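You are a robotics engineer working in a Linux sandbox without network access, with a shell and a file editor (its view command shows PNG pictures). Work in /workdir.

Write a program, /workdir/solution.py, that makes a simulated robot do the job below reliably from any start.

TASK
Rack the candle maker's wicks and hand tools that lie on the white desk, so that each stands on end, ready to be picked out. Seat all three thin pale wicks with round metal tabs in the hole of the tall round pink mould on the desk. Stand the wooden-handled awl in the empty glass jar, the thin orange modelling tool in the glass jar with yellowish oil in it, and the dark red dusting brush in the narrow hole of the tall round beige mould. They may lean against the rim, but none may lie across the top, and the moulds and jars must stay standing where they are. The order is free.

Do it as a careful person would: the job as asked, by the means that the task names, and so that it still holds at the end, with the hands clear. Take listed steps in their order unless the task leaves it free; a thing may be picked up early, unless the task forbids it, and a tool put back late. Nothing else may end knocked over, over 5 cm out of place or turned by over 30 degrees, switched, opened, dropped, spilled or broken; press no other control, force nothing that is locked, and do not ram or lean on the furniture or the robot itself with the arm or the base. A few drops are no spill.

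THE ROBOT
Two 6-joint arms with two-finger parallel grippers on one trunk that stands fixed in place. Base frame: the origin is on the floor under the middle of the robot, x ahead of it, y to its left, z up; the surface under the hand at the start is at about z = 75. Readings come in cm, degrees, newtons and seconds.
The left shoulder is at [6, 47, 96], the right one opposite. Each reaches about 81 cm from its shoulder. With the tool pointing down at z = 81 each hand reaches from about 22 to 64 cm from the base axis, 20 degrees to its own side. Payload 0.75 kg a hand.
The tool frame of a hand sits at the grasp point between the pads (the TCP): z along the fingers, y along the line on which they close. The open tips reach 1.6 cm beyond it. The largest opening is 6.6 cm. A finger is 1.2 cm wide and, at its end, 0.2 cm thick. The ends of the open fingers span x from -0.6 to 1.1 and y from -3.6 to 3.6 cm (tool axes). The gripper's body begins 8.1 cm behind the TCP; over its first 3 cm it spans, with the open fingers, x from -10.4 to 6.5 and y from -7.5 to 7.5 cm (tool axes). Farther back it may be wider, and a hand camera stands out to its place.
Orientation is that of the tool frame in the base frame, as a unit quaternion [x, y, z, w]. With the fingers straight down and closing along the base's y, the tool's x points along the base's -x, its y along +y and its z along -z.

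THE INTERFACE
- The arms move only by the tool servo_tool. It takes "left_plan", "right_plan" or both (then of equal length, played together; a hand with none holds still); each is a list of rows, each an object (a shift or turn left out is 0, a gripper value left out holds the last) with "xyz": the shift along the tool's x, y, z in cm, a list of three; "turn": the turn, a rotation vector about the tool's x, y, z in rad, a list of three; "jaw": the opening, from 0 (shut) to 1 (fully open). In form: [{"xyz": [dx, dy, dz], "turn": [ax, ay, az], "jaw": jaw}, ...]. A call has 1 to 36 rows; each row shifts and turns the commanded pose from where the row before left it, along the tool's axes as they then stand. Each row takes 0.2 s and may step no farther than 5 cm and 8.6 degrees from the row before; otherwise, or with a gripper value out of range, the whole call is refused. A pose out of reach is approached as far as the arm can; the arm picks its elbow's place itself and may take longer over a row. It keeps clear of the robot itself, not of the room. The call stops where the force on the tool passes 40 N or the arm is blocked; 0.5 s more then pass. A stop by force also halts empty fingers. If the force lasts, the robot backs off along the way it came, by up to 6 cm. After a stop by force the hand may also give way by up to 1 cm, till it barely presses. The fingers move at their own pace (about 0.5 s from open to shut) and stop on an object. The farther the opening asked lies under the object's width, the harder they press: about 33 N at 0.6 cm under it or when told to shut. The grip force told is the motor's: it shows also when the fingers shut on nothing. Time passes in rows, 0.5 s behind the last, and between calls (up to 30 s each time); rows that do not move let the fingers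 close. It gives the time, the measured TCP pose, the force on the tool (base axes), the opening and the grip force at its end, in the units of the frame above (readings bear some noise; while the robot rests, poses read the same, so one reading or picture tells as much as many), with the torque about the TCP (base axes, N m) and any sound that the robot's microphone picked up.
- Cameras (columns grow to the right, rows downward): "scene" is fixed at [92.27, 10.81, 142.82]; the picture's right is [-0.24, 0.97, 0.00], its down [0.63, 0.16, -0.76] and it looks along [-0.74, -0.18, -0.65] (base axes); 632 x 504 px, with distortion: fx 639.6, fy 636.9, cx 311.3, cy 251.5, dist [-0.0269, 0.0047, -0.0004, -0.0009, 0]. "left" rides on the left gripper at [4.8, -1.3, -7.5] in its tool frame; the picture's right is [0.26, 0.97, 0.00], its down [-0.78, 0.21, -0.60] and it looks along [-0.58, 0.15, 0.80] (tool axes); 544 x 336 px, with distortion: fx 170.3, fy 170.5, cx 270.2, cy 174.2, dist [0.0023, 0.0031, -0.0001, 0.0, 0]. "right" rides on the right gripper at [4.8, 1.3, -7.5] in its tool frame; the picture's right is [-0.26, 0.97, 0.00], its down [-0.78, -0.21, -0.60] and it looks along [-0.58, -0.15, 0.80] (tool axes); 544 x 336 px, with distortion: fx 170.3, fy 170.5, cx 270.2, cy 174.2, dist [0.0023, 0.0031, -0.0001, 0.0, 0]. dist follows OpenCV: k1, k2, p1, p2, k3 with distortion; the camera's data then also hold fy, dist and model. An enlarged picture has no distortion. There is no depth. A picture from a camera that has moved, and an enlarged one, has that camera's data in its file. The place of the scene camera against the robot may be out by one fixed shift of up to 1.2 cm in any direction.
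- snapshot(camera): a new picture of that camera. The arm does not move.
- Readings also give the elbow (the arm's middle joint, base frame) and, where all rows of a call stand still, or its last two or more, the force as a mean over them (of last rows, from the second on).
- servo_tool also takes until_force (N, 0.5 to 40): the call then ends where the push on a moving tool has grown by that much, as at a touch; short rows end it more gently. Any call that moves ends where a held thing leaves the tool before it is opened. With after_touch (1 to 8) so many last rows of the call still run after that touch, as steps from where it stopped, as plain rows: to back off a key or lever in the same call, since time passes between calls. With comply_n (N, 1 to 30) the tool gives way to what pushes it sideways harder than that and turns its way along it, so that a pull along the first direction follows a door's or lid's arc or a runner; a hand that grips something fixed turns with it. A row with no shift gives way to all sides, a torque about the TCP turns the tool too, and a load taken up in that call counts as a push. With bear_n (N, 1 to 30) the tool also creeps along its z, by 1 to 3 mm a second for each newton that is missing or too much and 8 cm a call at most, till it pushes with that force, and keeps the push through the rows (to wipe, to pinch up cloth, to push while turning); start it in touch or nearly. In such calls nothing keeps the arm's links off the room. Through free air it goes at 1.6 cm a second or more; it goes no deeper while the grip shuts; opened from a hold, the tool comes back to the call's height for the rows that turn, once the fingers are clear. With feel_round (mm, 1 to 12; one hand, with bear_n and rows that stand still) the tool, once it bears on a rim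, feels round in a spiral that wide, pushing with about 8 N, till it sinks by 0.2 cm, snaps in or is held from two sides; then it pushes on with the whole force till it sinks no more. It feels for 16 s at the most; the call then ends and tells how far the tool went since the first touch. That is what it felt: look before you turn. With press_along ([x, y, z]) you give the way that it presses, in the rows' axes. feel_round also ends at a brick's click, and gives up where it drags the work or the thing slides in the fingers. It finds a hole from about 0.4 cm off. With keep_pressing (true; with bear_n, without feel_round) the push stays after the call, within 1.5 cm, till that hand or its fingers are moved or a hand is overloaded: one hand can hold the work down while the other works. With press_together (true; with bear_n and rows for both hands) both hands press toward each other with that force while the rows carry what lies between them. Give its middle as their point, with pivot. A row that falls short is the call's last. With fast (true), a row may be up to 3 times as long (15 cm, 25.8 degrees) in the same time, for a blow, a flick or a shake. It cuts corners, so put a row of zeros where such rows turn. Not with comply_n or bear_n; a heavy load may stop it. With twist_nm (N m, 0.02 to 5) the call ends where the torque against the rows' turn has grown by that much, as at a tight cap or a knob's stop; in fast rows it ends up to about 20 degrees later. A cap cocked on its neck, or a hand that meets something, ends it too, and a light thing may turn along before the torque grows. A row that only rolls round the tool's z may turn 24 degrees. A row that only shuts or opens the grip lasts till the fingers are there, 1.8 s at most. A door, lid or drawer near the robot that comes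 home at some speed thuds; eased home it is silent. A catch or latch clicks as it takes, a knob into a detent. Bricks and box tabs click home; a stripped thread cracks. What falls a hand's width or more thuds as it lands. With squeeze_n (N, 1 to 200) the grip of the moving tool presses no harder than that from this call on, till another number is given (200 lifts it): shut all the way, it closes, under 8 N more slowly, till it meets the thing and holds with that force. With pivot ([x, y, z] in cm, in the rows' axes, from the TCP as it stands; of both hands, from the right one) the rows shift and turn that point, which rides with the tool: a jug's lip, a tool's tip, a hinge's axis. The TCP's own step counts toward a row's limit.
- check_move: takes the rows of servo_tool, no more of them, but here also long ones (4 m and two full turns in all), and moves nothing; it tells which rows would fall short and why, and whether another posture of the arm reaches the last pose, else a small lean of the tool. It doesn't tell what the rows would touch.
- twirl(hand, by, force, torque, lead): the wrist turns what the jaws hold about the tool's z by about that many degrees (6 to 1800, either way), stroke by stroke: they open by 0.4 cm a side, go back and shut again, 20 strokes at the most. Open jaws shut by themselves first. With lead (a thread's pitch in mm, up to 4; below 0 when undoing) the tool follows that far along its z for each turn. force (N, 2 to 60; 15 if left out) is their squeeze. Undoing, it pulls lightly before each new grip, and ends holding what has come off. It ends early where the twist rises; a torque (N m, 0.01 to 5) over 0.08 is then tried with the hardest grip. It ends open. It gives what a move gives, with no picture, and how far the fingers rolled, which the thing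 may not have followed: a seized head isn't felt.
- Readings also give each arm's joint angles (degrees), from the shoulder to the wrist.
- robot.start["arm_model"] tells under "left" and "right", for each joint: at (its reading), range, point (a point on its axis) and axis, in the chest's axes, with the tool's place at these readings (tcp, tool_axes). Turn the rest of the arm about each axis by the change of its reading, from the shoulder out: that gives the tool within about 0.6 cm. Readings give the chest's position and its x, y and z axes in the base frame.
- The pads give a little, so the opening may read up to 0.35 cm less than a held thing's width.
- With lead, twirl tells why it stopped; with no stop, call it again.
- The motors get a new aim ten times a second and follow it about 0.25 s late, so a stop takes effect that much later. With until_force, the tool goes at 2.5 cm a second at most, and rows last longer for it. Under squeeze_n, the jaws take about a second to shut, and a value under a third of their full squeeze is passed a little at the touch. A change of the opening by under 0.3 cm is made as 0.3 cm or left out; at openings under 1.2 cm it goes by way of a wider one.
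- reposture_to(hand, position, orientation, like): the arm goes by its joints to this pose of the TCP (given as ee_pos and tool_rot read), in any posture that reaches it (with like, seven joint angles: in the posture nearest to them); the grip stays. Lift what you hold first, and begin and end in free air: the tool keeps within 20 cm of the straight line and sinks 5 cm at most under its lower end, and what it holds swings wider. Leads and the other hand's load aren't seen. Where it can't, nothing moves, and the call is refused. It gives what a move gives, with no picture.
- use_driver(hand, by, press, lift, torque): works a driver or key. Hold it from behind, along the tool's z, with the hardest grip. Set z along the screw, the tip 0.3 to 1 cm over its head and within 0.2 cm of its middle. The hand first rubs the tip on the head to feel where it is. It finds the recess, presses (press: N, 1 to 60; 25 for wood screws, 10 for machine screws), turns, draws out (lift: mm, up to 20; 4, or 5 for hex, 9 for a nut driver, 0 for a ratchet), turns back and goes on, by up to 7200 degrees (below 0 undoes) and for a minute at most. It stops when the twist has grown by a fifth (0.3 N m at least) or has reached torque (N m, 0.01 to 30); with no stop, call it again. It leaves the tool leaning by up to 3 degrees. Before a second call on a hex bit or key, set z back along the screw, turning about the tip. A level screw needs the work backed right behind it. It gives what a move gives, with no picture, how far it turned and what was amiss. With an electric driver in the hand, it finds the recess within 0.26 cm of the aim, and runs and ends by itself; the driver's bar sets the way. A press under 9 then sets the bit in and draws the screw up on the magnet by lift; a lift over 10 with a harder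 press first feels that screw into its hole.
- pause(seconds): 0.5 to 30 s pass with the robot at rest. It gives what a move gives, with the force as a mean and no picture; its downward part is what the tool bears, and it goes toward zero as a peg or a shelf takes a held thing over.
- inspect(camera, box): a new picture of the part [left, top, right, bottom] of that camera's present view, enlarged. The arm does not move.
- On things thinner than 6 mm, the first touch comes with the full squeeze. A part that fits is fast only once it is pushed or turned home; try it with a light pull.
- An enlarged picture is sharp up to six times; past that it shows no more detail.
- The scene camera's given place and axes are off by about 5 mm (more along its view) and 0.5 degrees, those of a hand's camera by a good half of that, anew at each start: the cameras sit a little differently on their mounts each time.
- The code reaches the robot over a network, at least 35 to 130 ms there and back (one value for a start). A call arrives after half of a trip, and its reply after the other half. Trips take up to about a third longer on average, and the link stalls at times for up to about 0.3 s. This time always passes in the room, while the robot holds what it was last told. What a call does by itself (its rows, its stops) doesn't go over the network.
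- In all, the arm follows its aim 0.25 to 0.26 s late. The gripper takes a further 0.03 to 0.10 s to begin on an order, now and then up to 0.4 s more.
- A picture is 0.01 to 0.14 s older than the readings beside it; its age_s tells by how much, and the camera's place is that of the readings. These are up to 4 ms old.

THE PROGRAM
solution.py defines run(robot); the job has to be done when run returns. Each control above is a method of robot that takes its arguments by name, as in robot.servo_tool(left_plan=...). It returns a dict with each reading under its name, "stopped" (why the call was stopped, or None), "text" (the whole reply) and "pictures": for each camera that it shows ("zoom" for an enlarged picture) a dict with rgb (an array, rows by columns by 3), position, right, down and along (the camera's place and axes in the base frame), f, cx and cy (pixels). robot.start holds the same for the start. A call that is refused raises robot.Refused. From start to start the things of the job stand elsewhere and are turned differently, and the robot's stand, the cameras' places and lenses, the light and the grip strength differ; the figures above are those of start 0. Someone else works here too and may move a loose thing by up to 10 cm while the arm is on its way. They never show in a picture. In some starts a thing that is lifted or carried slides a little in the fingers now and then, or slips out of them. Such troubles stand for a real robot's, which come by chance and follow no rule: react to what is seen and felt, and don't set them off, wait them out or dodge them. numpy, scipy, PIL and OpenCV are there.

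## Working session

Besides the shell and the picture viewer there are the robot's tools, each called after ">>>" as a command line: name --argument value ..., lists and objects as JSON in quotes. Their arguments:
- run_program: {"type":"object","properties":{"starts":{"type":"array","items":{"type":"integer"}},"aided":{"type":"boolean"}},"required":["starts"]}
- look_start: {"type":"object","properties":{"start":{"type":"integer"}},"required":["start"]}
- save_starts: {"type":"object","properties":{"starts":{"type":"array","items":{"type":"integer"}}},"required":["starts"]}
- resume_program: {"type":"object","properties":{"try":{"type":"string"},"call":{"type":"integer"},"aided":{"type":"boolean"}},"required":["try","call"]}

Start 0 reads:
time_s: 0.0
left_ee_pos: [35.39, 22.33, 104.43]
left_tool_rot: [0.001, 1.0, 0.004, -0.005]
left_ft_force: [-0.9, 0.0, -0.1]
left_torque: [-0.03, 0.0, -0.01]
left_finger_gap: 6.6
left_grip_force: 0.1
left_joint angles: [40.0, 5.2, 0.0, 86.6, 0.0, 89.0, 39.9]
left_elbow: [12.59, 41.49, 125.31]
right_ee_pos: [33.02, -12.77, 105.84]
right_tool_rot: [0.0, 1.0, -0.004, -0.003]
right_ft_force: [-0.6, -0.4, -0.2]
right_torque: [0.04, -0.02, 0.02]
right_finger_gap: 6.6
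right_grip_force: 0.1
right_joint angles: [51.7, 15.9, 0.0, 69.2, -0.1, 95.6, 51.7]
right_elbow: [14.59, -36.01, 123.2]
chest position: [0.0, -0.0, 96.0]
chest axes: [[1.0, -0.0002, 0.0], [0.0002, 1.0, 0.0], [0.0, 0.0, 1.0]]
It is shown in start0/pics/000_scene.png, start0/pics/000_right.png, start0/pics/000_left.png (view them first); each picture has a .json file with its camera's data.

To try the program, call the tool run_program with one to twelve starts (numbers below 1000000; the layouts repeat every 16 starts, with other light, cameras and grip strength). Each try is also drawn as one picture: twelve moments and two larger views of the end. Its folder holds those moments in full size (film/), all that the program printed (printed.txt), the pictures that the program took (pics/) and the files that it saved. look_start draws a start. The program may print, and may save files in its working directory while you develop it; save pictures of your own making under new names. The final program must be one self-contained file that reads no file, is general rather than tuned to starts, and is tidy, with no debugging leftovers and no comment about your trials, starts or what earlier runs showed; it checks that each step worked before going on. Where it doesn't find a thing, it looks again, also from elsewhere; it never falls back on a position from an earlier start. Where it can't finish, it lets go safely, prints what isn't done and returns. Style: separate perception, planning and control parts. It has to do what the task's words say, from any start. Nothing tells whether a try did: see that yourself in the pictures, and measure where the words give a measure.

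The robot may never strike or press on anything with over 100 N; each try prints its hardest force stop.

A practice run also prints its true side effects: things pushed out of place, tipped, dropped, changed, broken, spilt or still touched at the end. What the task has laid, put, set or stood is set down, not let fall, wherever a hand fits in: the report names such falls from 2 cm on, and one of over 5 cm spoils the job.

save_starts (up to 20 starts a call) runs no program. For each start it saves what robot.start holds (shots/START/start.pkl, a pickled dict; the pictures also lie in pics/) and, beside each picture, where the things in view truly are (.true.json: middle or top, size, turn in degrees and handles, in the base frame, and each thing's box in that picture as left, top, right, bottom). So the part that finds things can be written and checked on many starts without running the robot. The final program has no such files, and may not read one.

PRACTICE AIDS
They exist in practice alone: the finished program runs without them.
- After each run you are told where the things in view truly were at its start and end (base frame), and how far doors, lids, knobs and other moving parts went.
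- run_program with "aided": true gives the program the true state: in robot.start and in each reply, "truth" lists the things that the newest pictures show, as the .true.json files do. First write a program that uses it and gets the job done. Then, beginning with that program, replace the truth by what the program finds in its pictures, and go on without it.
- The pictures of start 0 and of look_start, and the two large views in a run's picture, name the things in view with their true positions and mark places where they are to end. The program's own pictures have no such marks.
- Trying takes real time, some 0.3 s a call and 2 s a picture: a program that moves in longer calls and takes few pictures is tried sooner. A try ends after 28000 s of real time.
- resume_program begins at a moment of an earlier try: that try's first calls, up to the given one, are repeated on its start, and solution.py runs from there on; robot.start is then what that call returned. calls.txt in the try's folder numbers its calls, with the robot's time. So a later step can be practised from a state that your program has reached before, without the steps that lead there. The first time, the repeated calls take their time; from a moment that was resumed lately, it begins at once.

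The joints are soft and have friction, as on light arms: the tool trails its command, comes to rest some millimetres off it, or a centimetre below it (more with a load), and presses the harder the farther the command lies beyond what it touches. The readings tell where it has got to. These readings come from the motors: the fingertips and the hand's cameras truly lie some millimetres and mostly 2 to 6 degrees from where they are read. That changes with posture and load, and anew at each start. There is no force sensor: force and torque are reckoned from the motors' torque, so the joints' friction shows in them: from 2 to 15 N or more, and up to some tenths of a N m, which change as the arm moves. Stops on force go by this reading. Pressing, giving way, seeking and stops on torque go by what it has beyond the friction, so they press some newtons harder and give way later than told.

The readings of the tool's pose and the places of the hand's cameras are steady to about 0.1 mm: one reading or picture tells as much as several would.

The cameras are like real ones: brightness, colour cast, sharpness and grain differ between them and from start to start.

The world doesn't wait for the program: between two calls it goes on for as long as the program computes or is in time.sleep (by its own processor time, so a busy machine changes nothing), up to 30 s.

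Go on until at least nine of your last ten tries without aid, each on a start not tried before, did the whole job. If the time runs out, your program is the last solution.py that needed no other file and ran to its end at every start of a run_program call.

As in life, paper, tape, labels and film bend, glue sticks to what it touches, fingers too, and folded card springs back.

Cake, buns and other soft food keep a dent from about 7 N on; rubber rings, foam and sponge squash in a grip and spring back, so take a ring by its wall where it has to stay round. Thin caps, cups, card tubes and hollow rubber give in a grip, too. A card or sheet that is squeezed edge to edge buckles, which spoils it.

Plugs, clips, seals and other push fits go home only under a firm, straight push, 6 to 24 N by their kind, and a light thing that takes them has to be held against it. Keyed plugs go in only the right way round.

```bash
cd /workdir && ls -laR . | head -50 && cat start0/pics/*.json && nproc && free -g && python3 -c "import cv2, scipy, numpy; print(cv2.__version__, scipy.__version__, numpy.__version__)"; pip list 2>/dev/null
```

```text
.:
total 16
drwxr-xr-x  4 agent agent 4096 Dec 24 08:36 .
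drwxr-xr-x 22 root  root  4096 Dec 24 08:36 ..
drwxr-xr-x  2 agent agent 4096 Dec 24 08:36 pics
drwxr-xr-x  3 agent agent 4096 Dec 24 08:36 start0

./pics:
total 8
drwxr-xr-x 2 agent agent 4096 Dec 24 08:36 .
drwxr-xr-x 4 agent agent 4096 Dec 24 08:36 ..

./start0:
total 12
drwxr-xr-x 3 agent agent 4096 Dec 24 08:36 .
drwxr-xr-x 4 agent agent 4096 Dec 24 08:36 ..
drwxr-xr-x 2 agent agent 4096 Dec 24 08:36 pics

./start0/pics:
total 960
drwxr-xr-x 2 agent agent   4096 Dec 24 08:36 .
drwxr-xr-x 3 agent agent   4096 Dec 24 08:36 ..
-rw-r--r-- 1 agent agent    271 Jan  1  1970 000_left.json
-rw-r--r-- 1 agent agent 301551 Jan  1  1970 000_left.png
-rw-r--r-- 1 agent agent    273 Jan  1  1970 000_right.json
-rw-r--r-- 1 agent agent 251238 Jan  1  1970 000_right.png
-rw-r--r-- 1 agent agent    273 Jan  1  1970 000_scene.json
-rw-r--r-- 1 agent agent 403072 Jan  1  1970 000_scene.png
{"position": [30.71, 20.99, 111.93], "right": [-0.2559, 0.9667, 0.0096], "down": [0.7815, 0.2009, 0.5907], "along": [0.5691, 0.1587, -0.8068], "f": 170.3, "cx": 270.2, "cy": 174.2, "fy": 170.5, "dist": [0.0023, 0.0031, -0.0001, 0.0, 0], "model": "radial", "age_s": 0.043}{"position": [28.28, -11.49, 113.37], "right": [0.2552, 0.9669, -0.011], "down": [0.7789, -0.1989, 0.5948], "along": [0.5728, -0.1604, -0.8039], "f": 170.3, "cx": 270.2, "cy": 174.2, "fy": 170.5, "dist": [0.0023, 0.0031, -0.0001, 0.0, 0], "model": "radial", "age_s": 0.031}{"position": [92.27, 10.81, 142.82], "right": [-0.2398, 0.9708, 0.0], "down": [0.6319, 0.156, -0.7592], "along": [-0.7371, -0.182, -0.6508], "f": 639.6, "cx": 311.3, "cy": 251.5, "fy": 636.9, "dist": [-0.0269, 0.0047, -0.0004, -0.0009, 0], "model": "radial", "age_s": 0.12}2
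               total        used        free      shared  buff/cache   available
Mem:               3           0           3           0           0           3
Swap:              0           0           0
4.12.0 1.16.1 2.3.5
```

View /workdir/start0/pics/000_scene.png

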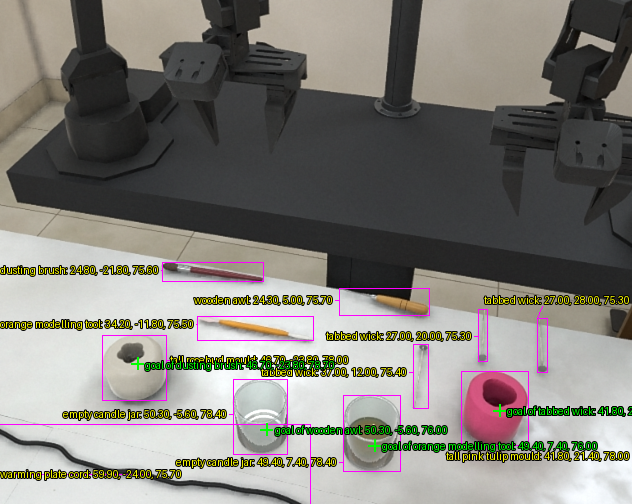

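View /workdir/start0/pics/000_right.png

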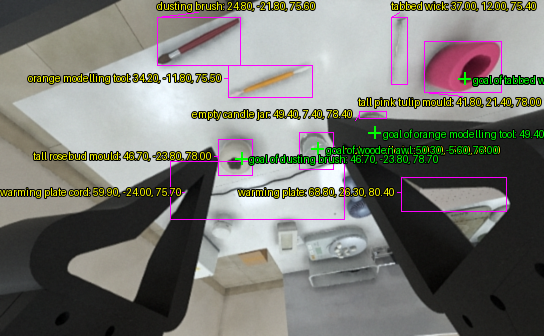

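View /workdir/start0/pics/000_left.png

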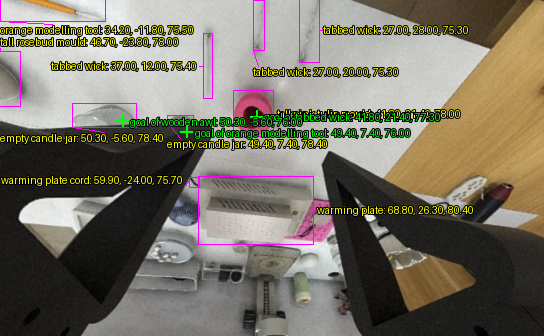

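>>> save_starts --starts '[0,1,2,3,4,5,6,7,8,9,10,11,12,13,14,15]'

```text
shots/0: start.pkl, pics/000_scene.true.json, pics/000_right.true.json, pics/000_left.true.json
shots/1: start.pkl, pics/000_scene.true.json, pics/000_right.true.json, pics/000_left.true.json
shots/2: start.pkl, pics/000_scene.true.json, pics/000_right.true.json, pics/000_left.true.json
shots/3: start.pkl, pics/000_scene.true.json, pics/000_right.true.json, pics/000_left.true.json
shots/4: start.pkl, pics/000_scene.true.json, pics/000_right.true.json, pics/000_left.true.json
shots/5: start.pkl, pics/000_scene.true.json, pics/000_right.true.json, pics/000_left.true.json
shots/6: start.pkl, pics/000_scene.true.json, pics/000_right.true.json, pics/000_left.true.json
shots/7: start.pkl, pics/000_scene.true.json, pics/000_right.true.json, pics/000_left.true.json
shots/8: start.pkl, pics/000_scene.true.json, pics/000_right.true.json, pics/000_left.true.json
shots/9: start.pkl, pics/000_scene.true.json, pics/000_right.true.json, pics/000_left.true.json
shots/10: start.pkl, pics/000_scene.true.json, pics/000_right.true.json, pics/000_left.true.json
shots/11: start.pkl, pics/000_scene.true.json, pics/000_right.true.json, pics/000_left.true.json
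shots/12: start.pkl, pics/000_scene.true.json, pics/000_right.true.json, pics/000_left.true.json
shots/13: start.pkl, pics/000_scene.true.json, pics/000_right.true.json, pics/000_left.true.json
shots/14: start.pkl, pics/000_scene.true.json, pics/000_right.true.json, pics/000_left.true.json
shots/15: start.pkl, pics/000_scene.true.json, pics/000_right.true.json, pics/000_left.true.json
```

```bash
cd /workdir && mkdir -p tmp && python3 -c "
import cv2,numpy as np
for k in range(4):
    ims=[cv2.imread(f'shots/{i}/pics/000_scene.png') for i in range(4*k,4*k+4)]
    for i,im in enumerate(ims): cv2.putText(im,str(4*k+i),(10,30),0,1,(0,255,255),2)
    cv2.imwrite(f'tmp/m{k}.png',np.vstack([np.hstack(ims[:2]),np.hstack(ims[2:])]))
"
```

```text
(no output)
```

View /workdir/tmp/m0.png

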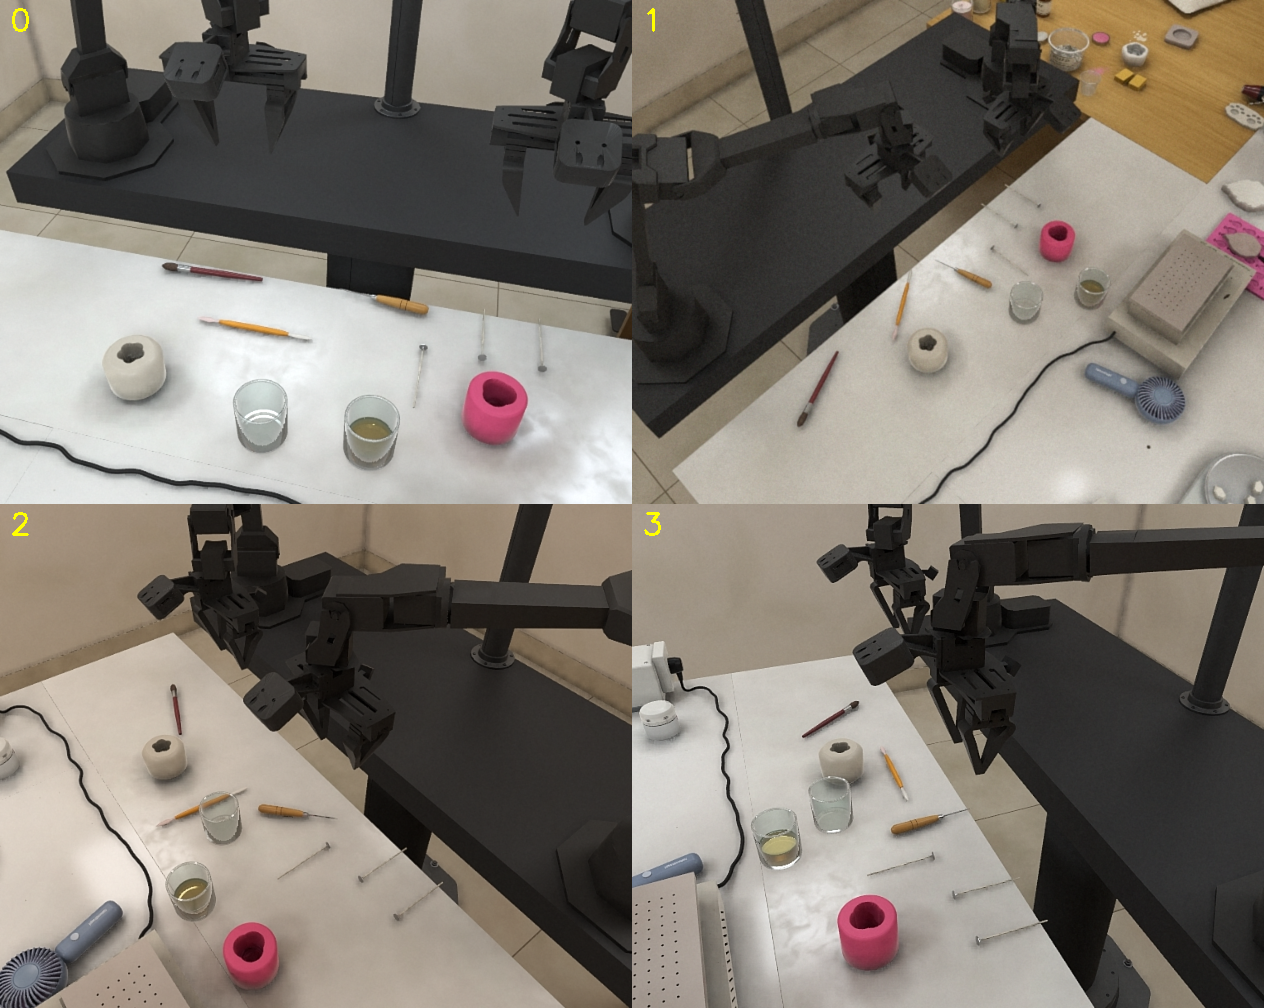

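View /workdir/tmp/m1.png

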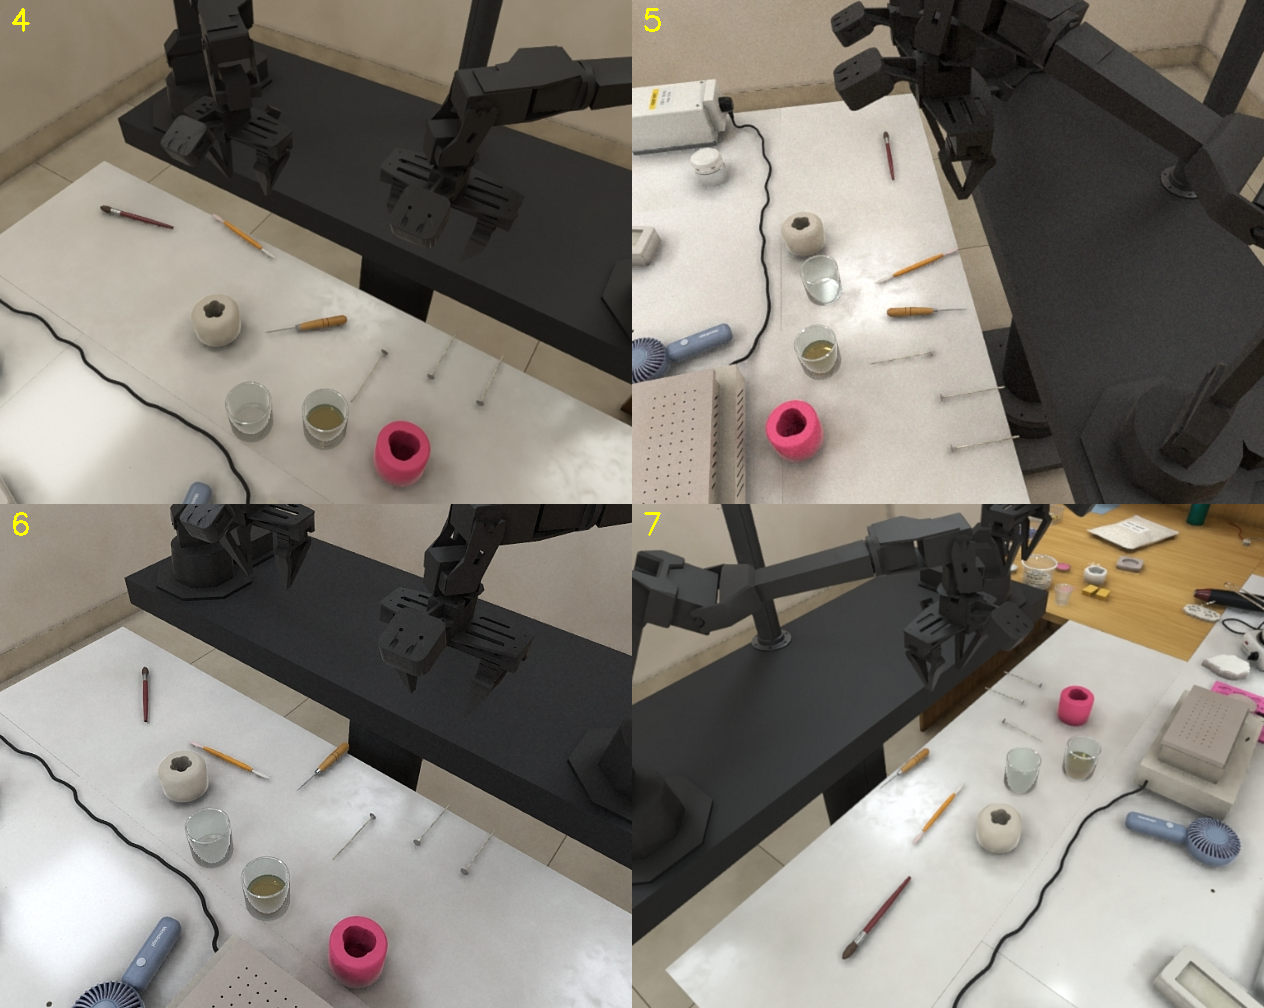

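View /workdir/tmp/m2.png

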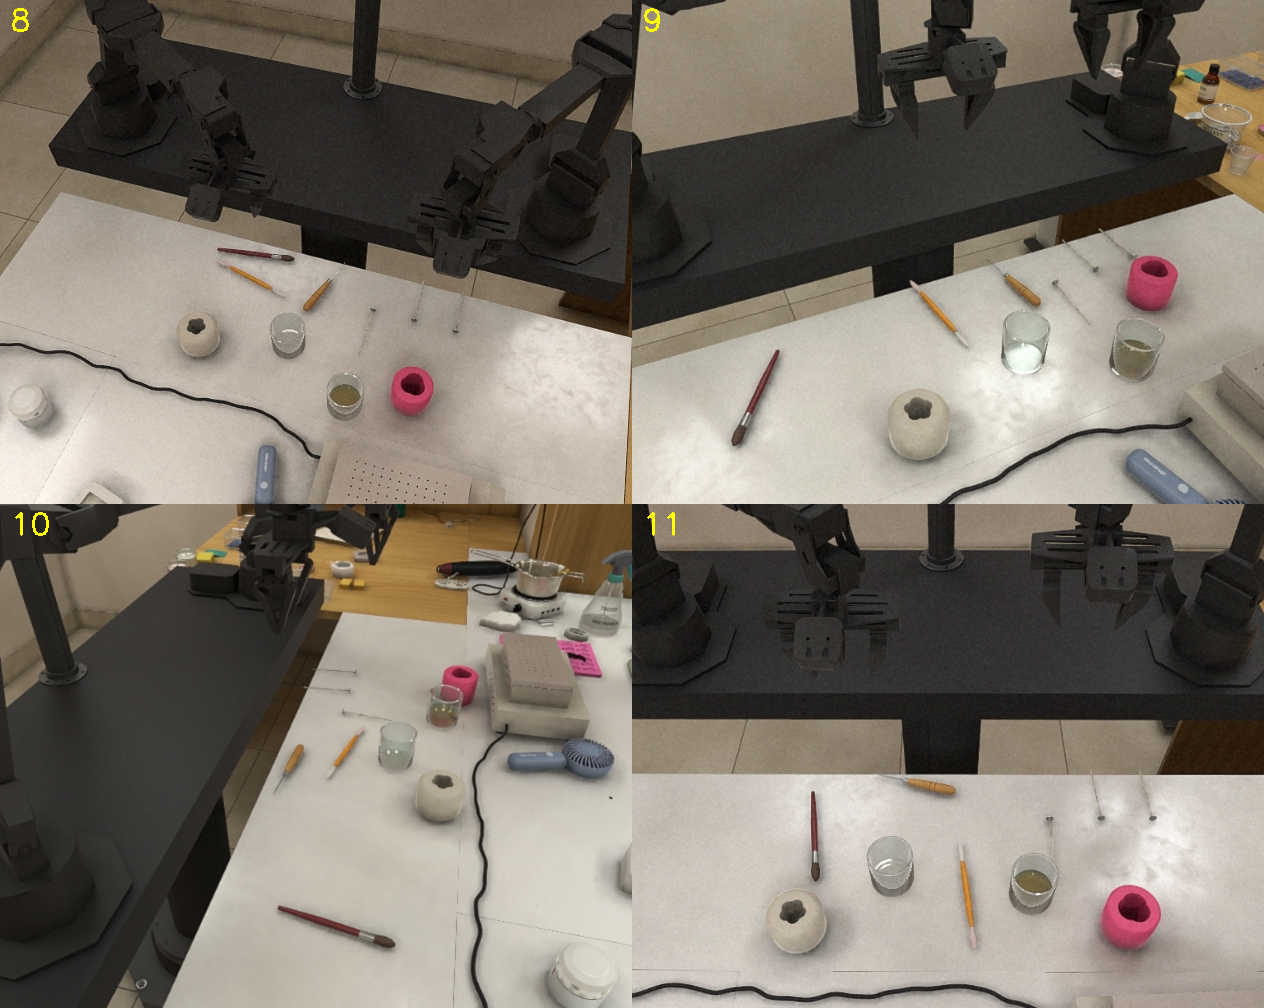

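View /workdir/tmp/m3.png

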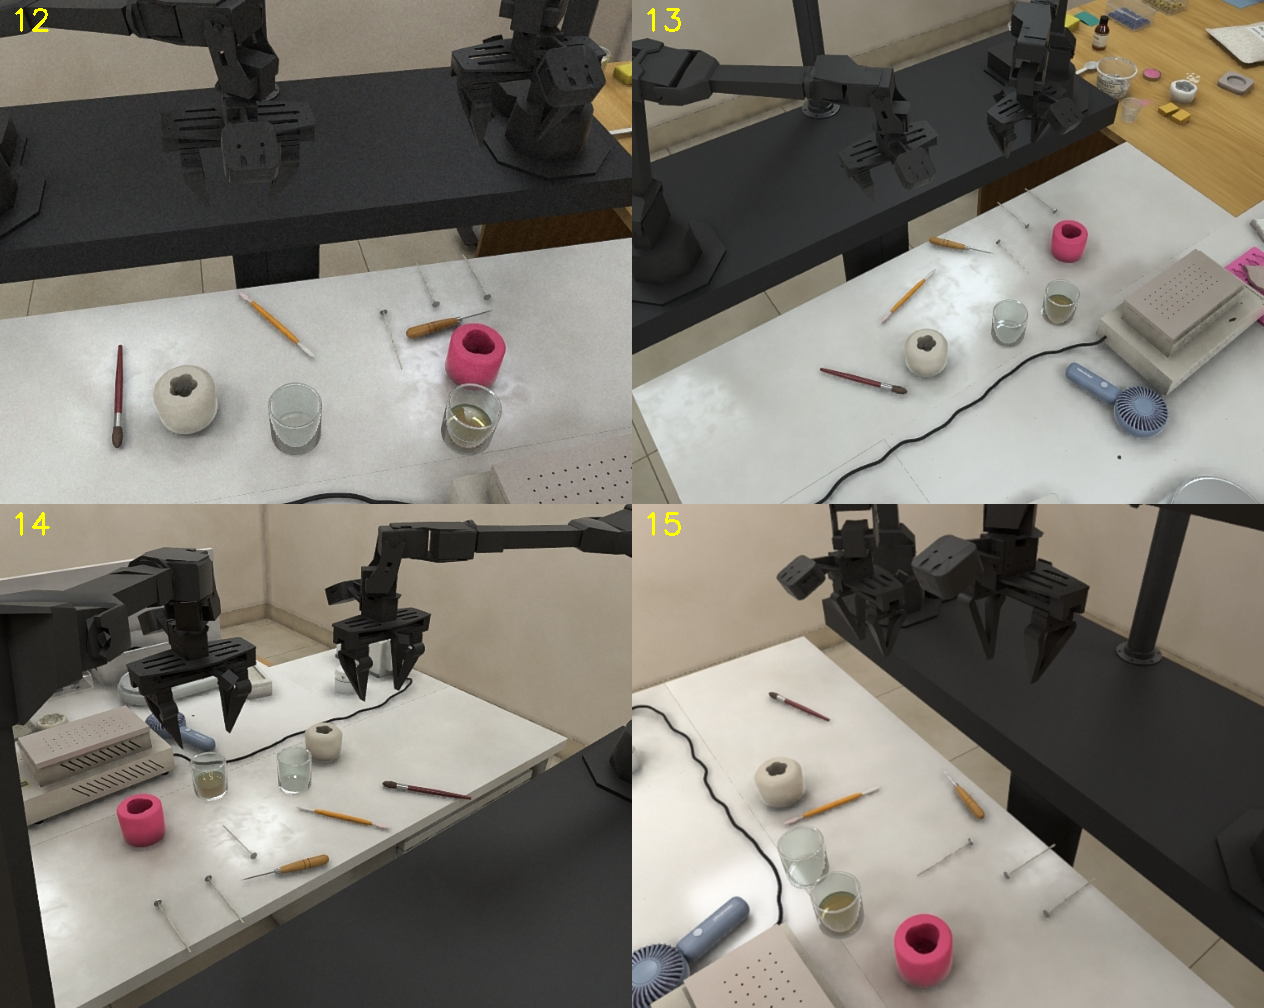

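```bash
cd /workdir && python3 -c "
import json,pickle
for i in range(16):
    t=json.load(open(f'shots/{i}/pics/000_scene.true.json'))['things']
    s=pickle.load(open(f'shots/{i}/start.pkl','rb'))
    print('==',i,s['left_ee_pos'],s['right_ee_pos'],s['pictures']['scene']['position'],s['pictures']['scene']['f'],s['chest position'],s['pictures']['left']['f'])
    for o in t: print('  ',o['name'],o['centre'],o.get('size'),o.get('yaw'),o.get('tilt'),o.get('box'))
"
```

```text
== 0 [35.39, 22.33, 104.43] [33.02, -12.77, 105.84] [ 92.27  10.81 142.82] 639.6 [0.0, -0.0, 96.0] 170.3
   tabbed wick [27.0, 20.0, 75.3] [1.2, 1.2, 10.0] -90.0 93 [478, 309, 487, 361]
   tall pink tulip mould [41.8, 21.4, 78.0] [7.0, 7.0, 6.0] -148.0 0 [461, 371, 528, 445]
   tabbed wick [37.0, 12.0, 75.4] [1.2, 1.2, 10.0] -90.0 93 [413, 344, 428, 408]
   tabbed wick [27.0, 28.0, 75.3] [1.2, 1.2, 10.0] -90.0 93 [537, 318, 547, 372]
   wooden awl [24.3, 5.0, 75.7] [13.8, 1.6, 1.6] -96.0 1 [339, 288, 429, 315]
   empty candle jar [50.3, -5.6, 78.4] [6.3, 6.1, 6.8] -169.0 0 [233, 379, 287, 454]
   orange modelling tool [34.2, -11.8, 75.5] [17.2, 0.9, 0.9] -89.0 0 [197, 316, 313, 340]
   empty candle jar [49.4, 7.4, 78.4] [6.3, 6.1, 6.8] -178.0 0 [343, 395, 400, 471]
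   dusting brush [24.8, -21.8, 75.6] [16.2, 1.4, 1.4] -86.0 9 [162, 262, 263, 281]
   tall rosebud mould [46.7, -23.8, 78.0] [7.4, 7.4, 6.0] 87.0 0 [102, 335, 166, 400]
   warming plate [68.8, 26.3, 80.4] [29.1, 16.4, 10.9] -88.0 0 None
   warming plate cord [59.9, -24.0, 75.7] None None None [-12, 424, 310, 509]
== 1 [31.44, 16.36, 103.81] [27.39, -9.66, 107.71] [ 83.48 -55.96 189.65] 662.0 [0.01, 0.0, 96.0] 170.3
   tabbed wick [27.0, 20.0, 75.3] [1.2, 1.2, 10.0] -90.0 93 [349, 204, 386, 229]
   tall pink tulip mould [41.9, 21.0, 78.0] [7.0, 7.0, 6.0] 91.0 0 [407, 220, 443, 262]
   tabbed wick [37.0, 12.0, 75.4] [1.2, 1.2, 10.0] -90.0 93 [358, 245, 396, 276]
   tabbed wick [27.0, 28.0, 75.3] [1.2, 1.2, 10.0] -90.0 93 [373, 184, 409, 208]
   wooden awl [31.7, 2.8, 75.7] [13.8, 1.6, 1.6] -167.0 1 [301, 259, 360, 288]
   empty candle jar [47.0, 4.4, 78.4] [6.3, 6.1, 6.8] 73.0 0 [376, 281, 411, 325]
   orange modelling tool [28.0, -10.8, 75.5] [17.2, 0.9, 0.9] -57.0 0 [260, 269, 280, 340]
   empty candle jar [54.5, 15.9, 78.4] [6.3, 6.1, 6.8] -12.0 0 [441, 267, 479, 310]
   dusting brush [29.8, -34.3, 75.6] [16.2, 1.4, 1.4] -67.0 9 [165, 351, 207, 427]
   tall rosebud mould [40.1, -15.8, 78.0] [7.4, 7.4, 6.0] -93.0 0 [275, 328, 315, 373]
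   warming plate [68.8, 26.3, 80.4] [29.1, 16.4, 10.9] -88.0 0 [472, 229, 624, 380]
== 2 [32.58, 13.87, 100.42] [33.05, -12.65, 100.42] [ 63.67  50.19 147.55] 521.4 [0.01, -0.01, 96.0] 170.3
   tabbed wick [27.0, 20.0, 75.3] [1.2, 1.2, 10.0] -90.0 93 [358, 343, 407, 379]
   tall pink tulip mould [52.3, 21.1, 78.0] [7.0, 7.0, 6.0] 78.0 0 [223, 418, 279, 486]
   tabbed wick [37.0, 12.0, 75.4] [1.2, 1.2, 10.0] -90.0 93 [277, 338, 330, 376]
   tabbed wick [27.0, 28.0, 75.3] [1.2, 1.2, 10.0] -90.0 93 [393, 378, 443, 417]
   wooden awl [32.2, 3.8, 75.7] [13.8, 1.6, 1.6] 133.0 1 [258, 300, 338, 315]
   empty candle jar [44.0, -1.0, 78.4] [6.3, 6.1, 6.8] -90.0 0 [198, 287, 242, 342]
   orange modelling tool [44.2, -7.6, 75.5] [17.2, 0.9, 0.9] -6.0 0 [156, 283, 248, 323]
   empty candle jar [54.2, 8.1, 78.4] [6.3, 6.1, 6.8] -179.0 0 [165, 357, 216, 418]
   dusting brush [36.0, -34.2, 75.6] [16.2, 1.4, 1.4] -111.0 9 [170, 180, 182, 231]
   tall rosebud mould [44.9, -20.0, 78.0] [7.4, 7.4, 6.0] 107.0 0 [142, 231, 187, 275]
   warming plate cord [59.9, -24.0, 75.7] None None None [-7, 199, 153, 435]
   warming plate [68.8, 26.3, 80.4] [29.1, 16.4, 10.9] -88.0 0 [31, 425, 210, 511]
== 3 [36.16, 20.99, 100.43] [32.58, -13.84, 100.37] [ 55.89  66.6  134.67] 565.3 [0.0, 0.01, 96.01] 170.3
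   tabbed wick [32.0, 20.0, 75.3] [1.2, 1.2, 10.0] -90.0 93 [320, 373, 388, 395]
   tall pink tulip mould [49.6, 23.8, 78.0] [7.0, 7.0, 6.0] 20.0 0 [205, 390, 266, 467]
   tabbed wick [42.0, 12.0, 75.4] [1.2, 1.2, 10.0] -90.0 93 [235, 347, 303, 372]
   tabbed wick [32.0, 28.0, 75.3] [1.2, 1.2, 10.0] -90.0 93 [344, 416, 416, 441]
   wooden awl [34.4, 4.4, 75.7] [13.8, 1.6, 1.6] -176.0 1 [259, 304, 340, 331]
   empty candle jar [49.0, -1.0, 78.4] [6.3, 6.1, 6.8] -90.0 0 [176, 272, 222, 330]
   orange modelling tool [36.4, -10.3, 75.5] [17.2, 0.9, 0.9] -91.0 0 [248, 242, 276, 296]
   empty candle jar [57.8, 3.8, 78.4] [6.3, 6.1, 6.8] -157.0 0 [119, 304, 170, 366]
   dusting brush [43.0, -32.0, 75.6] [16.2, 1.4, 1.4] -145.0 1 [170, 197, 227, 234]
   tall rosebud mould [44.9, -12.8, 78.0] [7.4, 7.4, 6.0] 7.0 0 [187, 234, 231, 281]
   warming plate cord [64.9, -24.0, 75.7] None None None [47, 176, 112, 384]
   warming plate [73.8, 26.3, 80.4] [29.1, 16.4, 10.9] -88.0 0 [-15, 367, 107, 511]
== 4 [31.59, 16.08, 103.04] [32.91, -13.07, 100.34] [ 78.12  30.1  153.58] 564.4 [0.02, -0.0, 96.0] 170.3
   tabbed wick [27.0, 20.0, 75.3] [1.2, 1.2, 10.0] -90.0 93 [427, 332, 457, 379]
   tall pink tulip mould [46.2, 22.1, 78.0] [7.0, 7.0, 6.0] -108.0 0 [373, 421, 430, 487]
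   tabbed wick [37.0, 12.0, 75.4] [1.2, 1.2, 10.0] -90.0 93 [351, 349, 388, 402]
   tabbed wick [27.0, 28.0, 75.3] [1.2, 1.2, 10.0] -90.0 93 [476, 355, 504, 406]
   wooden awl [34.8, -1.1, 75.7] [13.8, 1.6, 1.6] -46.0 1 [266, 315, 347, 333]
   empty candle jar [52.9, 1.8, 78.4] [6.3, 6.1, 6.8] -91.0 0 [225, 382, 273, 443]
   orange modelling tool [24.3, -22.5, 75.5] [17.2, 0.9, 0.9] -98.0 0 [212, 213, 276, 259]
   empty candle jar [48.0, 11.1, 78.4] [6.3, 6.1, 6.8] 66.0 0 [302, 389, 349, 450]
   dusting brush [32.0, -42.9, 75.6] [16.2, 1.4, 1.4] -76.0 9 [100, 205, 173, 229]
   tall rosebud mould [43.1, -12.7, 78.0] [7.4, 7.4, 6.0] -71.0 0 [191, 294, 241, 347]
   warming plate cord [59.9, -24.0, 75.7] None None None [-16, 293, 252, 512]
   warming plate [68.8, 26.3, 80.4] [29.1, 16.4, 10.9] -88.0 0 [260, 497, 292, 512]
== 5 [28.49, 21.18, 113.34] [28.8, -3.33, 107.25] [ 39.24  65.3  152.15] 538.2 [0.01, -0.0, 96.0] 170.3
   tabbed wick [27.0, 30.0, 75.3] [1.2, 1.2, 10.0] -90.0 93 [308, 386, 373, 402]
   tall pink tulip mould [53.3, 32.2, 78.0] [7.0, 7.0, 6.0] 34.0 0 [133, 400, 192, 463]
   tabbed wick [37.0, 22.0, 75.4] [1.2, 1.2, 10.0] -90.0 93 [237, 348, 300, 365]
   tabbed wick [27.0, 38.0, 75.3] [1.2, 1.2, 10.0] -90.0 93 [319, 435, 387, 454]
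   wooden awl [31.3, 14.0, 75.7] [13.8, 1.6, 1.6] 172.0 1 [255, 307, 335, 317]
   empty candle jar [48.2, 6.4, 78.4] [6.3, 6.1, 6.8] 43.0 0 [168, 255, 211, 306]
   orange modelling tool [31.2, 3.7, 75.5] [17.2, 0.9, 0.9] -162.0 0 [242, 248, 326, 284]
   empty candle jar [49.4, 20.5, 78.4] [6.3, 6.1, 6.8] 178.0 0 [162, 324, 209, 380]
   dusting brush [32.3, -28.5, 75.6] [16.2, 1.4, 1.4] -91.0 9 [251, 132, 262, 180]
   tall rosebud mould [51.0, -5.7, 78.0] [7.4, 7.4, 6.0] 12.0 0 [149, 212, 193, 256]
== 6 [33.91, 24.57, 105.28] [28.47, -5.57, 107.22] [ 80.92  43.72 146.2 ] 570.2 [-0.01, 0.02, 96.02] 170.3
   tabbed wick [27.0, 25.0, 75.3] [1.2, 1.2, 10.0] -90.0 93 [413, 301, 450, 342]
   tall pink tulip mould [52.5, 28.8, 78.0] [7.0, 7.0, 6.0] -105.0 0 [328, 412, 388, 485]
   tabbed wick [37.0, 17.0, 75.4] [1.2, 1.2, 10.0] -90.0 93 [333, 309, 376, 356]
   tabbed wick [27.0, 33.0, 75.3] [1.2, 1.2, 10.0] -90.0 93 [461, 326, 496, 372]
   wooden awl [28.9, 4.5, 75.7] [13.8, 1.6, 1.6] 0.0 9 [297, 238, 349, 287]
   empty candle jar [52.3, 2.5, 78.4] [6.3, 6.1, 6.8] -44.0 0 [185, 303, 234, 364]
   orange modelling tool [37.5, -9.2, 75.5] [17.2, 0.9, 0.9] -82.0 0 [189, 237, 270, 274]
   empty candle jar [53.3, 14.4, 78.4] [6.3, 6.1, 6.8] -76.0 0 [241, 352, 290, 418]
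   dusting brush [35.2, -34.1, 75.6] [16.2, 1.4, 1.4] -129.0 9 [142, 162, 149, 218]
   tall rosebud mould [46.3, -10.0, 78.0] [7.4, 7.4, 6.0] 129.0 0 [158, 247, 208, 298]
   warming plate [68.8, 31.3, 80.4] [29.1, 16.4, 10.9] -88.0 0 [160, 428, 342, 509]
== 7 [31.08, 17.03, 110.88] [34.74, -6.81, 103.25] [ 72.09 -57.3  147.5 ] 506.8 [-0.0, 0.01, 96.0] 170.3
   tabbed wick [27.0, 25.0, 75.3] [1.2, 1.2, 10.0] -90.0 93 [353, 184, 393, 201]
   tall pink tulip mould [42.8, 28.1, 78.0] [7.0, 7.0, 6.0] -115.0 0 [424, 181, 462, 223]
   tabbed wick [37.0, 17.0, 75.4] [1.2, 1.2, 10.0] -90.0 93 [370, 214, 413, 238]
   tabbed wick [27.0, 33.0, 75.3] [1.2, 1.2, 10.0] -90.0 93 [372, 167, 410, 184]
   wooden awl [24.6, -6.9, 75.7] [13.8, 1.6, 1.6] -93.0 1 [248, 244, 297, 285]
   empty candle jar [44.0, 4.0, 78.4] [6.3, 6.1, 6.8] -90.0 0 [372, 243, 409, 290]
   orange modelling tool [36.3, -10.9, 75.5] [17.2, 0.9, 0.9] -85.0 0 [280, 278, 332, 341]
   empty candle jar [51.2, 13.6, 78.4] [6.3, 6.1, 6.8] -160.0 0 [429, 232, 469, 278]
   dusting brush [41.4, -32.5, 75.6] [16.2, 1.4, 1.4] -86.0 1 [209, 372, 280, 456]
   tall rosebud mould [47.6, -9.2, 78.0] [7.4, 7.4, 6.0] -177.0 0 [345, 299, 391, 349]
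   warming plate cord [59.9, -19.0, 75.7] None None None [318, 275, 516, 511]
== 8 [35.99, 28.55, 104.23] [34.57, -7.65, 100.26] [ 97.31  26.7  185.85] 662.0 [0.0, -0.0, 96.01] 170.3
   tabbed wick [27.0, 25.0, 75.3] [1.2, 1.2, 10.0] -90.0 93 [411, 280, 425, 323]
   tall pink tulip mould [47.5, 27.8, 78.0] [7.0, 7.0, 6.0] -65.0 0 [389, 366, 434, 417]
   tabbed wick [37.0, 17.0, 75.4] [1.2, 1.2, 10.0] -90.0 93 [358, 308, 376, 356]
   tabbed wick [27.0, 33.0, 75.3] [1.2, 1.2, 10.0] -90.0 93 [453, 290, 465, 333]
   wooden awl [29.5, 6.6, 75.7] [13.8, 1.6, 1.6] 162.0 1 [303, 263, 345, 311]
   empty candle jar [44.0, 4.0, 78.4] [6.3, 6.1, 6.8] -90.0 0 [269, 313, 306, 360]
   orange modelling tool [32.1, -8.1, 75.5] [17.2, 0.9, 0.9] -104.0 0 [217, 260, 287, 297]
   empty candle jar [52.3, 17.2, 78.4] [6.3, 6.1, 6.8] 82.0 0 [327, 373, 364, 422]
   dusting brush [26.4, -9.3, 75.6] [16.2, 1.4, 1.4] 98.0 9 [217, 247, 295, 261]
   tall rosebud mould [48.2, -12.0, 78.0] [7.4, 7.4, 6.0] -117.0 0 [176, 310, 220, 357]
   warming plate cord [59.9, -19.0, 75.7] None None None [-13, 343, 321, 459]
   warming plate [68.8, 31.3, 80.4] [29.1, 16.4, 10.9] -88.0 0 [306, 438, 506, 509]
== 9 [30.58, 17.99, 110.84] [28.33, -6.13, 105.2] [ 94.45 -35.94 141.04] 627.4 [-0.0, -0.0, 95.99] 170.3
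   tabbed wick [27.0, 20.0, 75.3] [1.2, 1.2, 10.0] -90.0 93 [430, 239, 467, 273]
   tall pink tulip mould [40.6, 23.8, 78.0] [7.0, 7.0, 6.0] -111.0 0 [493, 256, 546, 311]
   tabbed wick [37.0, 12.0, 75.4] [1.2, 1.2, 10.0] -90.0 93 [420, 279, 458, 325]
   tabbed wick [27.0, 28.0, 75.3] [1.2, 1.2, 10.0] -90.0 93 [467, 229, 505, 260]
   wooden awl [28.8, 5.8, 75.7] [13.8, 1.6, 1.6] -171.0 1 [355, 259, 409, 306]
   empty candle jar [44.0, -1.0, 78.4] [6.3, 6.1, 6.8] -90.0 0 [369, 310, 418, 375]
   orange modelling tool [30.4, -8.0, 75.5] [17.2, 0.9, 0.9] -173.0 0 [278, 280, 338, 347]
   empty candle jar [51.5, 12.1, 78.4] [6.3, 6.1, 6.8] 102.0 0 [477, 317, 533, 383]
   dusting brush [35.3, -36.3, 75.6] [16.2, 1.4, 1.4] -32.0 9 [99, 350, 148, 447]
   tall rosebud mould [50.1, -19.4, 78.0] [7.4, 7.4, 6.0] 167.0 0 [255, 389, 318, 460]
== 10 [35.45, 22.22, 104.83] [26.9, -10.84, 106.32] [ 46.53 -77.81 138.01] 552.0 [0.0, 0.02, 96.01] 170.3
   tabbed wick [27.0, 20.0, 75.3] [1.2, 1.2, 10.0] -90.0 93 [304, 183, 350, 189]
   tall pink tulip mould [54.2, 23.5, 78.0] [7.0, 7.0, 6.0] 104.0 0 [440, 161, 479, 203]
   tabbed wick [37.0, 12.0, 75.4] [1.2, 1.2, 10.0] -90.0 93 [342, 204, 392, 217]
   tabbed wick [27.0, 28.0, 75.3] [1.2, 1.2, 10.0] -90.0 93 [312, 165, 356, 170]
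   wooden awl [26.1, -8.1, 75.7] [13.8, 1.6, 1.6] -96.0 1 [273, 240, 305, 290]
   empty candle jar [44.0, -1.0, 78.4] [6.3, 6.1, 6.8] -90.0 0 [378, 218, 417, 268]
   orange modelling tool [35.0, -0.3, 75.5] [17.2, 0.9, 0.9] 77.0 0 [325, 222, 364, 275]
   empty candle jar [51.5, 13.7, 78.4] [6.3, 6.1, 6.8] -111.0 0 [426, 180, 463, 227]
   dusting brush [40.3, -37.2, 75.6] [16.2, 1.4, 1.4] -8.0 9 [277, 401, 396, 444]
   tall rosebud mould [52.1, -11.3, 78.0] [7.4, 7.4, 6.0] -21.0 0 [415, 266, 466, 317]
   warming plate [68.8, 26.3, 80.4] [29.1, 16.4, 10.9] -88.0 0 [485, 128, 590, 237]
== 11 [30.54, 18.01, 109.48] [33.48, -11.59, 103.57] [ 90.92   1.24 157.61] 632.0 [0.01, -0.0, 96.0] 170.3
   tabbed wick [32.0, 25.0, 75.3] [1.2, 1.2, 10.0] -90.0 93 [458, 265, 473, 317]
   tall pink tulip mould [54.6, 25.6, 78.0] [7.0, 7.0, 6.0] 164.0 0 [467, 380, 529, 447]
   tabbed wick [42.0, 17.0, 75.4] [1.2, 1.2, 10.0] -90.0 93 [413, 312, 424, 374]
   tabbed wick [32.0, 33.0, 75.3] [1.2, 1.2, 10.0] -90.0 93 [507, 265, 525, 317]
   wooden awl [30.2, -4.2, 75.7] [13.8, 1.6, 1.6] -105.0 1 [242, 270, 324, 291]
   empty candle jar [47.3, -6.6, 78.4] [6.3, 6.1, 6.8] -13.0 0 [235, 332, 282, 393]
   orange modelling tool [49.6, 4.0, 75.5] [17.2, 0.9, 0.9] 6.0 0 [326, 337, 345, 446]
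   empty candle jar [50.0, 13.0, 78.4] [6.3, 6.1, 6.8] -90.0 0 [376, 349, 427, 412]
   dusting brush [39.9, -18.9, 75.6] [16.2, 1.4, 1.4] 9.0 1 [179, 287, 188, 377]
   tall rosebud mould [55.2, -18.8, 78.0] [7.4, 7.4, 6.0] -132.0 0 [133, 384, 195, 449]
   warming plate cord [64.9, -19.0, 75.7] None None None [-12, 478, 412, 509]
== 12 [34.56, 23.57, 106.82] [34.81, -6.46, 102.75] [ 90.85  -9.76 146.79] 644.2 [-0.01, 0.0, 96.01] 170.3
   tabbed wick [27.0, 20.0, 75.3] [1.2, 1.2, 10.0] -90.0 93 [415, 260, 440, 307]
   tall pink tulip mould [43.8, 21.1, 78.0] [7.0, 7.0, 6.0] 163.0 0 [445, 323, 506, 390]
   tabbed wick [37.0, 12.0, 75.4] [1.2, 1.2, 10.0] -90.0 93 [380, 309, 403, 369]
   tabbed wick [27.0, 28.0, 75.3] [1.2, 1.2, 10.0] -90.0 93 [462, 254, 491, 301]
   wooden awl [35.7, 20.9, 75.7] [13.8, 1.6, 1.6] 99.0 1 [406, 310, 492, 338]
   empty candle jar [49.4, -3.7, 78.4] [6.3, 6.1, 6.8] 95.0 0 [268, 383, 322, 457]
   orange modelling tool [31.0, -3.8, 75.5] [17.2, 0.9, 0.9] -147.0 0 [237, 290, 316, 358]
   empty candle jar [53.2, 16.9, 78.4] [6.3, 6.1, 6.8] -174.0 0 [441, 383, 502, 456]
   dusting brush [39.5, -25.5, 75.6] [16.2, 1.4, 1.4] 1.0 1 [112, 345, 123, 448]
   tall rosebud mould [43.7, -16.6, 78.0] [7.4, 7.4, 6.0] 86.0 0 [153, 364, 218, 434]
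   warming plate cord [59.9, -24.0, 75.7] None None None [260, 492, 454, 509]
   warming plate [68.8, 26.3, 80.4] [29.1, 16.4, 10.9] -88.0 0 [445, 433, 634, 509]
== 13 [32.34, 14.39, 100.38] [32.81, -13.31, 103.53] [103.15 -53.08 176.  ] 662.0 [-0.0, 0.01, 96.0] 170.3
   tabbed wick [27.0, 20.0, 75.3] [1.2, 1.2, 10.0] -90.0 93 [366, 202, 398, 229]
   tall pink tulip mould [41.9, 22.3, 78.0] [7.0, 7.0, 6.0] 168.0 0 [417, 220, 456, 263]
   tabbed wick [37.0, 12.0, 75.4] [1.2, 1.2, 10.0] -90.0 93 [364, 239, 397, 274]
   tabbed wick [27.0, 28.0, 75.3] [1.2, 1.2, 10.0] -90.0 93 [393, 188, 425, 214]
   wooden awl [28.8, 4.8, 75.7] [13.8, 1.6, 1.6] 39.0 1 [296, 237, 362, 254]
   empty candle jar [51.4, -1.3, 78.4] [6.3, 6.1, 6.8] 7.0 0 [359, 299, 396, 348]
   orange modelling tool [33.1, -11.1, 75.5] [17.2, 0.9, 0.9] -73.0 0 [247, 269, 304, 323]
   empty candle jar [53.2, 9.5, 78.4] [6.3, 6.1, 6.8] 85.0 0 [409, 279, 448, 327]
   dusting brush [44.6, -28.2, 75.6] [16.2, 1.4, 1.4] 38.0 9 [188, 368, 275, 394]
   tall rosebud mould [47.6, -16.9, 78.0] [7.4, 7.4, 6.0] -92.0 0 [273, 329, 315, 377]
   warming plate cord [59.9, -24.0, 75.7] None None None [174, 335, 475, 509]
   warming plate [68.8, 26.3, 80.4] [29.1, 16.4, 10.9] -88.0 0 [463, 249, 635, 396]
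== 14 [37.82, 17.92, 100.38] [34.05, -9.59, 100.31] [-18.6   42.68 135.11] 542.4 [-0.02, -0.0, 96.0] 170.3
   tabbed wick [32.0, 20.0, 75.3] [1.2, 1.2, 10.0] -90.0 93 [204, 370, 244, 420]
   tall pink tulip mould [52.8, 23.4, 78.0] [7.0, 7.0, 6.0] 14.0 0 [116, 289, 166, 343]
   tabbed wick [42.0, 12.0, 75.4] [1.2, 1.2, 10.0] -90.0 93 [222, 321, 257, 355]
   tabbed wick [32.0, 28.0, 75.3] [1.2, 1.2, 10.0] -90.0 93 [154, 395, 191, 449]
   wooden awl [31.6, 9.7, 75.7] [13.8, 1.6, 1.6] 72.0 1 [242, 350, 329, 376]
   empty candle jar [49.0, -4.4, 78.4] [6.3, 6.1, 6.8] 74.0 0 [276, 242, 312, 291]
   orange modelling tool [36.3, -5.4, 75.5] [17.2, 0.9, 0.9] -147.0 0 [295, 302, 392, 324]
   empty candle jar [56.7, 8.9, 78.4] [6.3, 6.1, 6.8] -75.0 0 [190, 247, 228, 297]
   dusting brush [32.8, -22.5, 75.6] [16.2, 1.4, 1.4] 38.0 9 [382, 277, 471, 296]
   tall rosebud mould [54.4, -15.4, 78.0] [7.4, 7.4, 6.0] 87.0 0 [305, 218, 343, 258]
   warming plate [73.8, 26.3, 80.4] [29.1, 16.4, 10.9] -88.0 0 [16, 201, 176, 322]
   warming plate cord [64.9, -24.0, 75.7] None None None [173, 173, 413, 261]
== 15 [31.29, 16.67, 109.77] [33.46, -11.47, 100.33] [ 67.87  52.97 141.58] 559.0 [-0.01, -0.02, 96.01] 170.3
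   tabbed wick [27.0, 20.0, 75.3] [1.2, 1.2, 10.0] -90.0 93 [371, 340, 423, 375]
   tall pink tulip mould [49.0, 23.5, 78.0] [7.0, 7.0, 6.0] 70.0 0 [262, 409, 320, 485]
   tabbed wick [37.0, 12.0, 75.4] [1.2, 1.2, 10.0] -90.0 93 [285, 334, 341, 372]
   tabbed wick [27.0, 28.0, 75.3] [1.2, 1.2, 10.0] -90.0 93 [411, 374, 463, 414]
   wooden awl [26.5, 2.6, 75.7] [13.8, 1.6, 1.6] -98.0 1 [309, 264, 353, 315]
   empty candle jar [54.2, 1.9, 78.4] [6.3, 6.1, 6.8] -90.0 0 [145, 322, 198, 384]
   orange modelling tool [44.8, -7.7, 75.5] [17.2, 0.9, 0.9] -7.0 0 [150, 282, 250, 321]
   empty candle jar [54.3, 11.8, 78.4] [6.3, 6.1, 6.8] -82.0 0 [178, 367, 233, 436]
   dusting brush [37.1, -35.9, 75.6] [16.2, 1.4, 1.4] -70.0 9 [136, 188, 198, 218]
   tall rosebud mould [50.1, -15.1, 78.0] [7.4, 7.4, 6.0] 106.0 0 [122, 253, 173, 303]
   warming plate cord [59.9, -24.0, 75.7] None None None [-16, 199, 151, 421]
```

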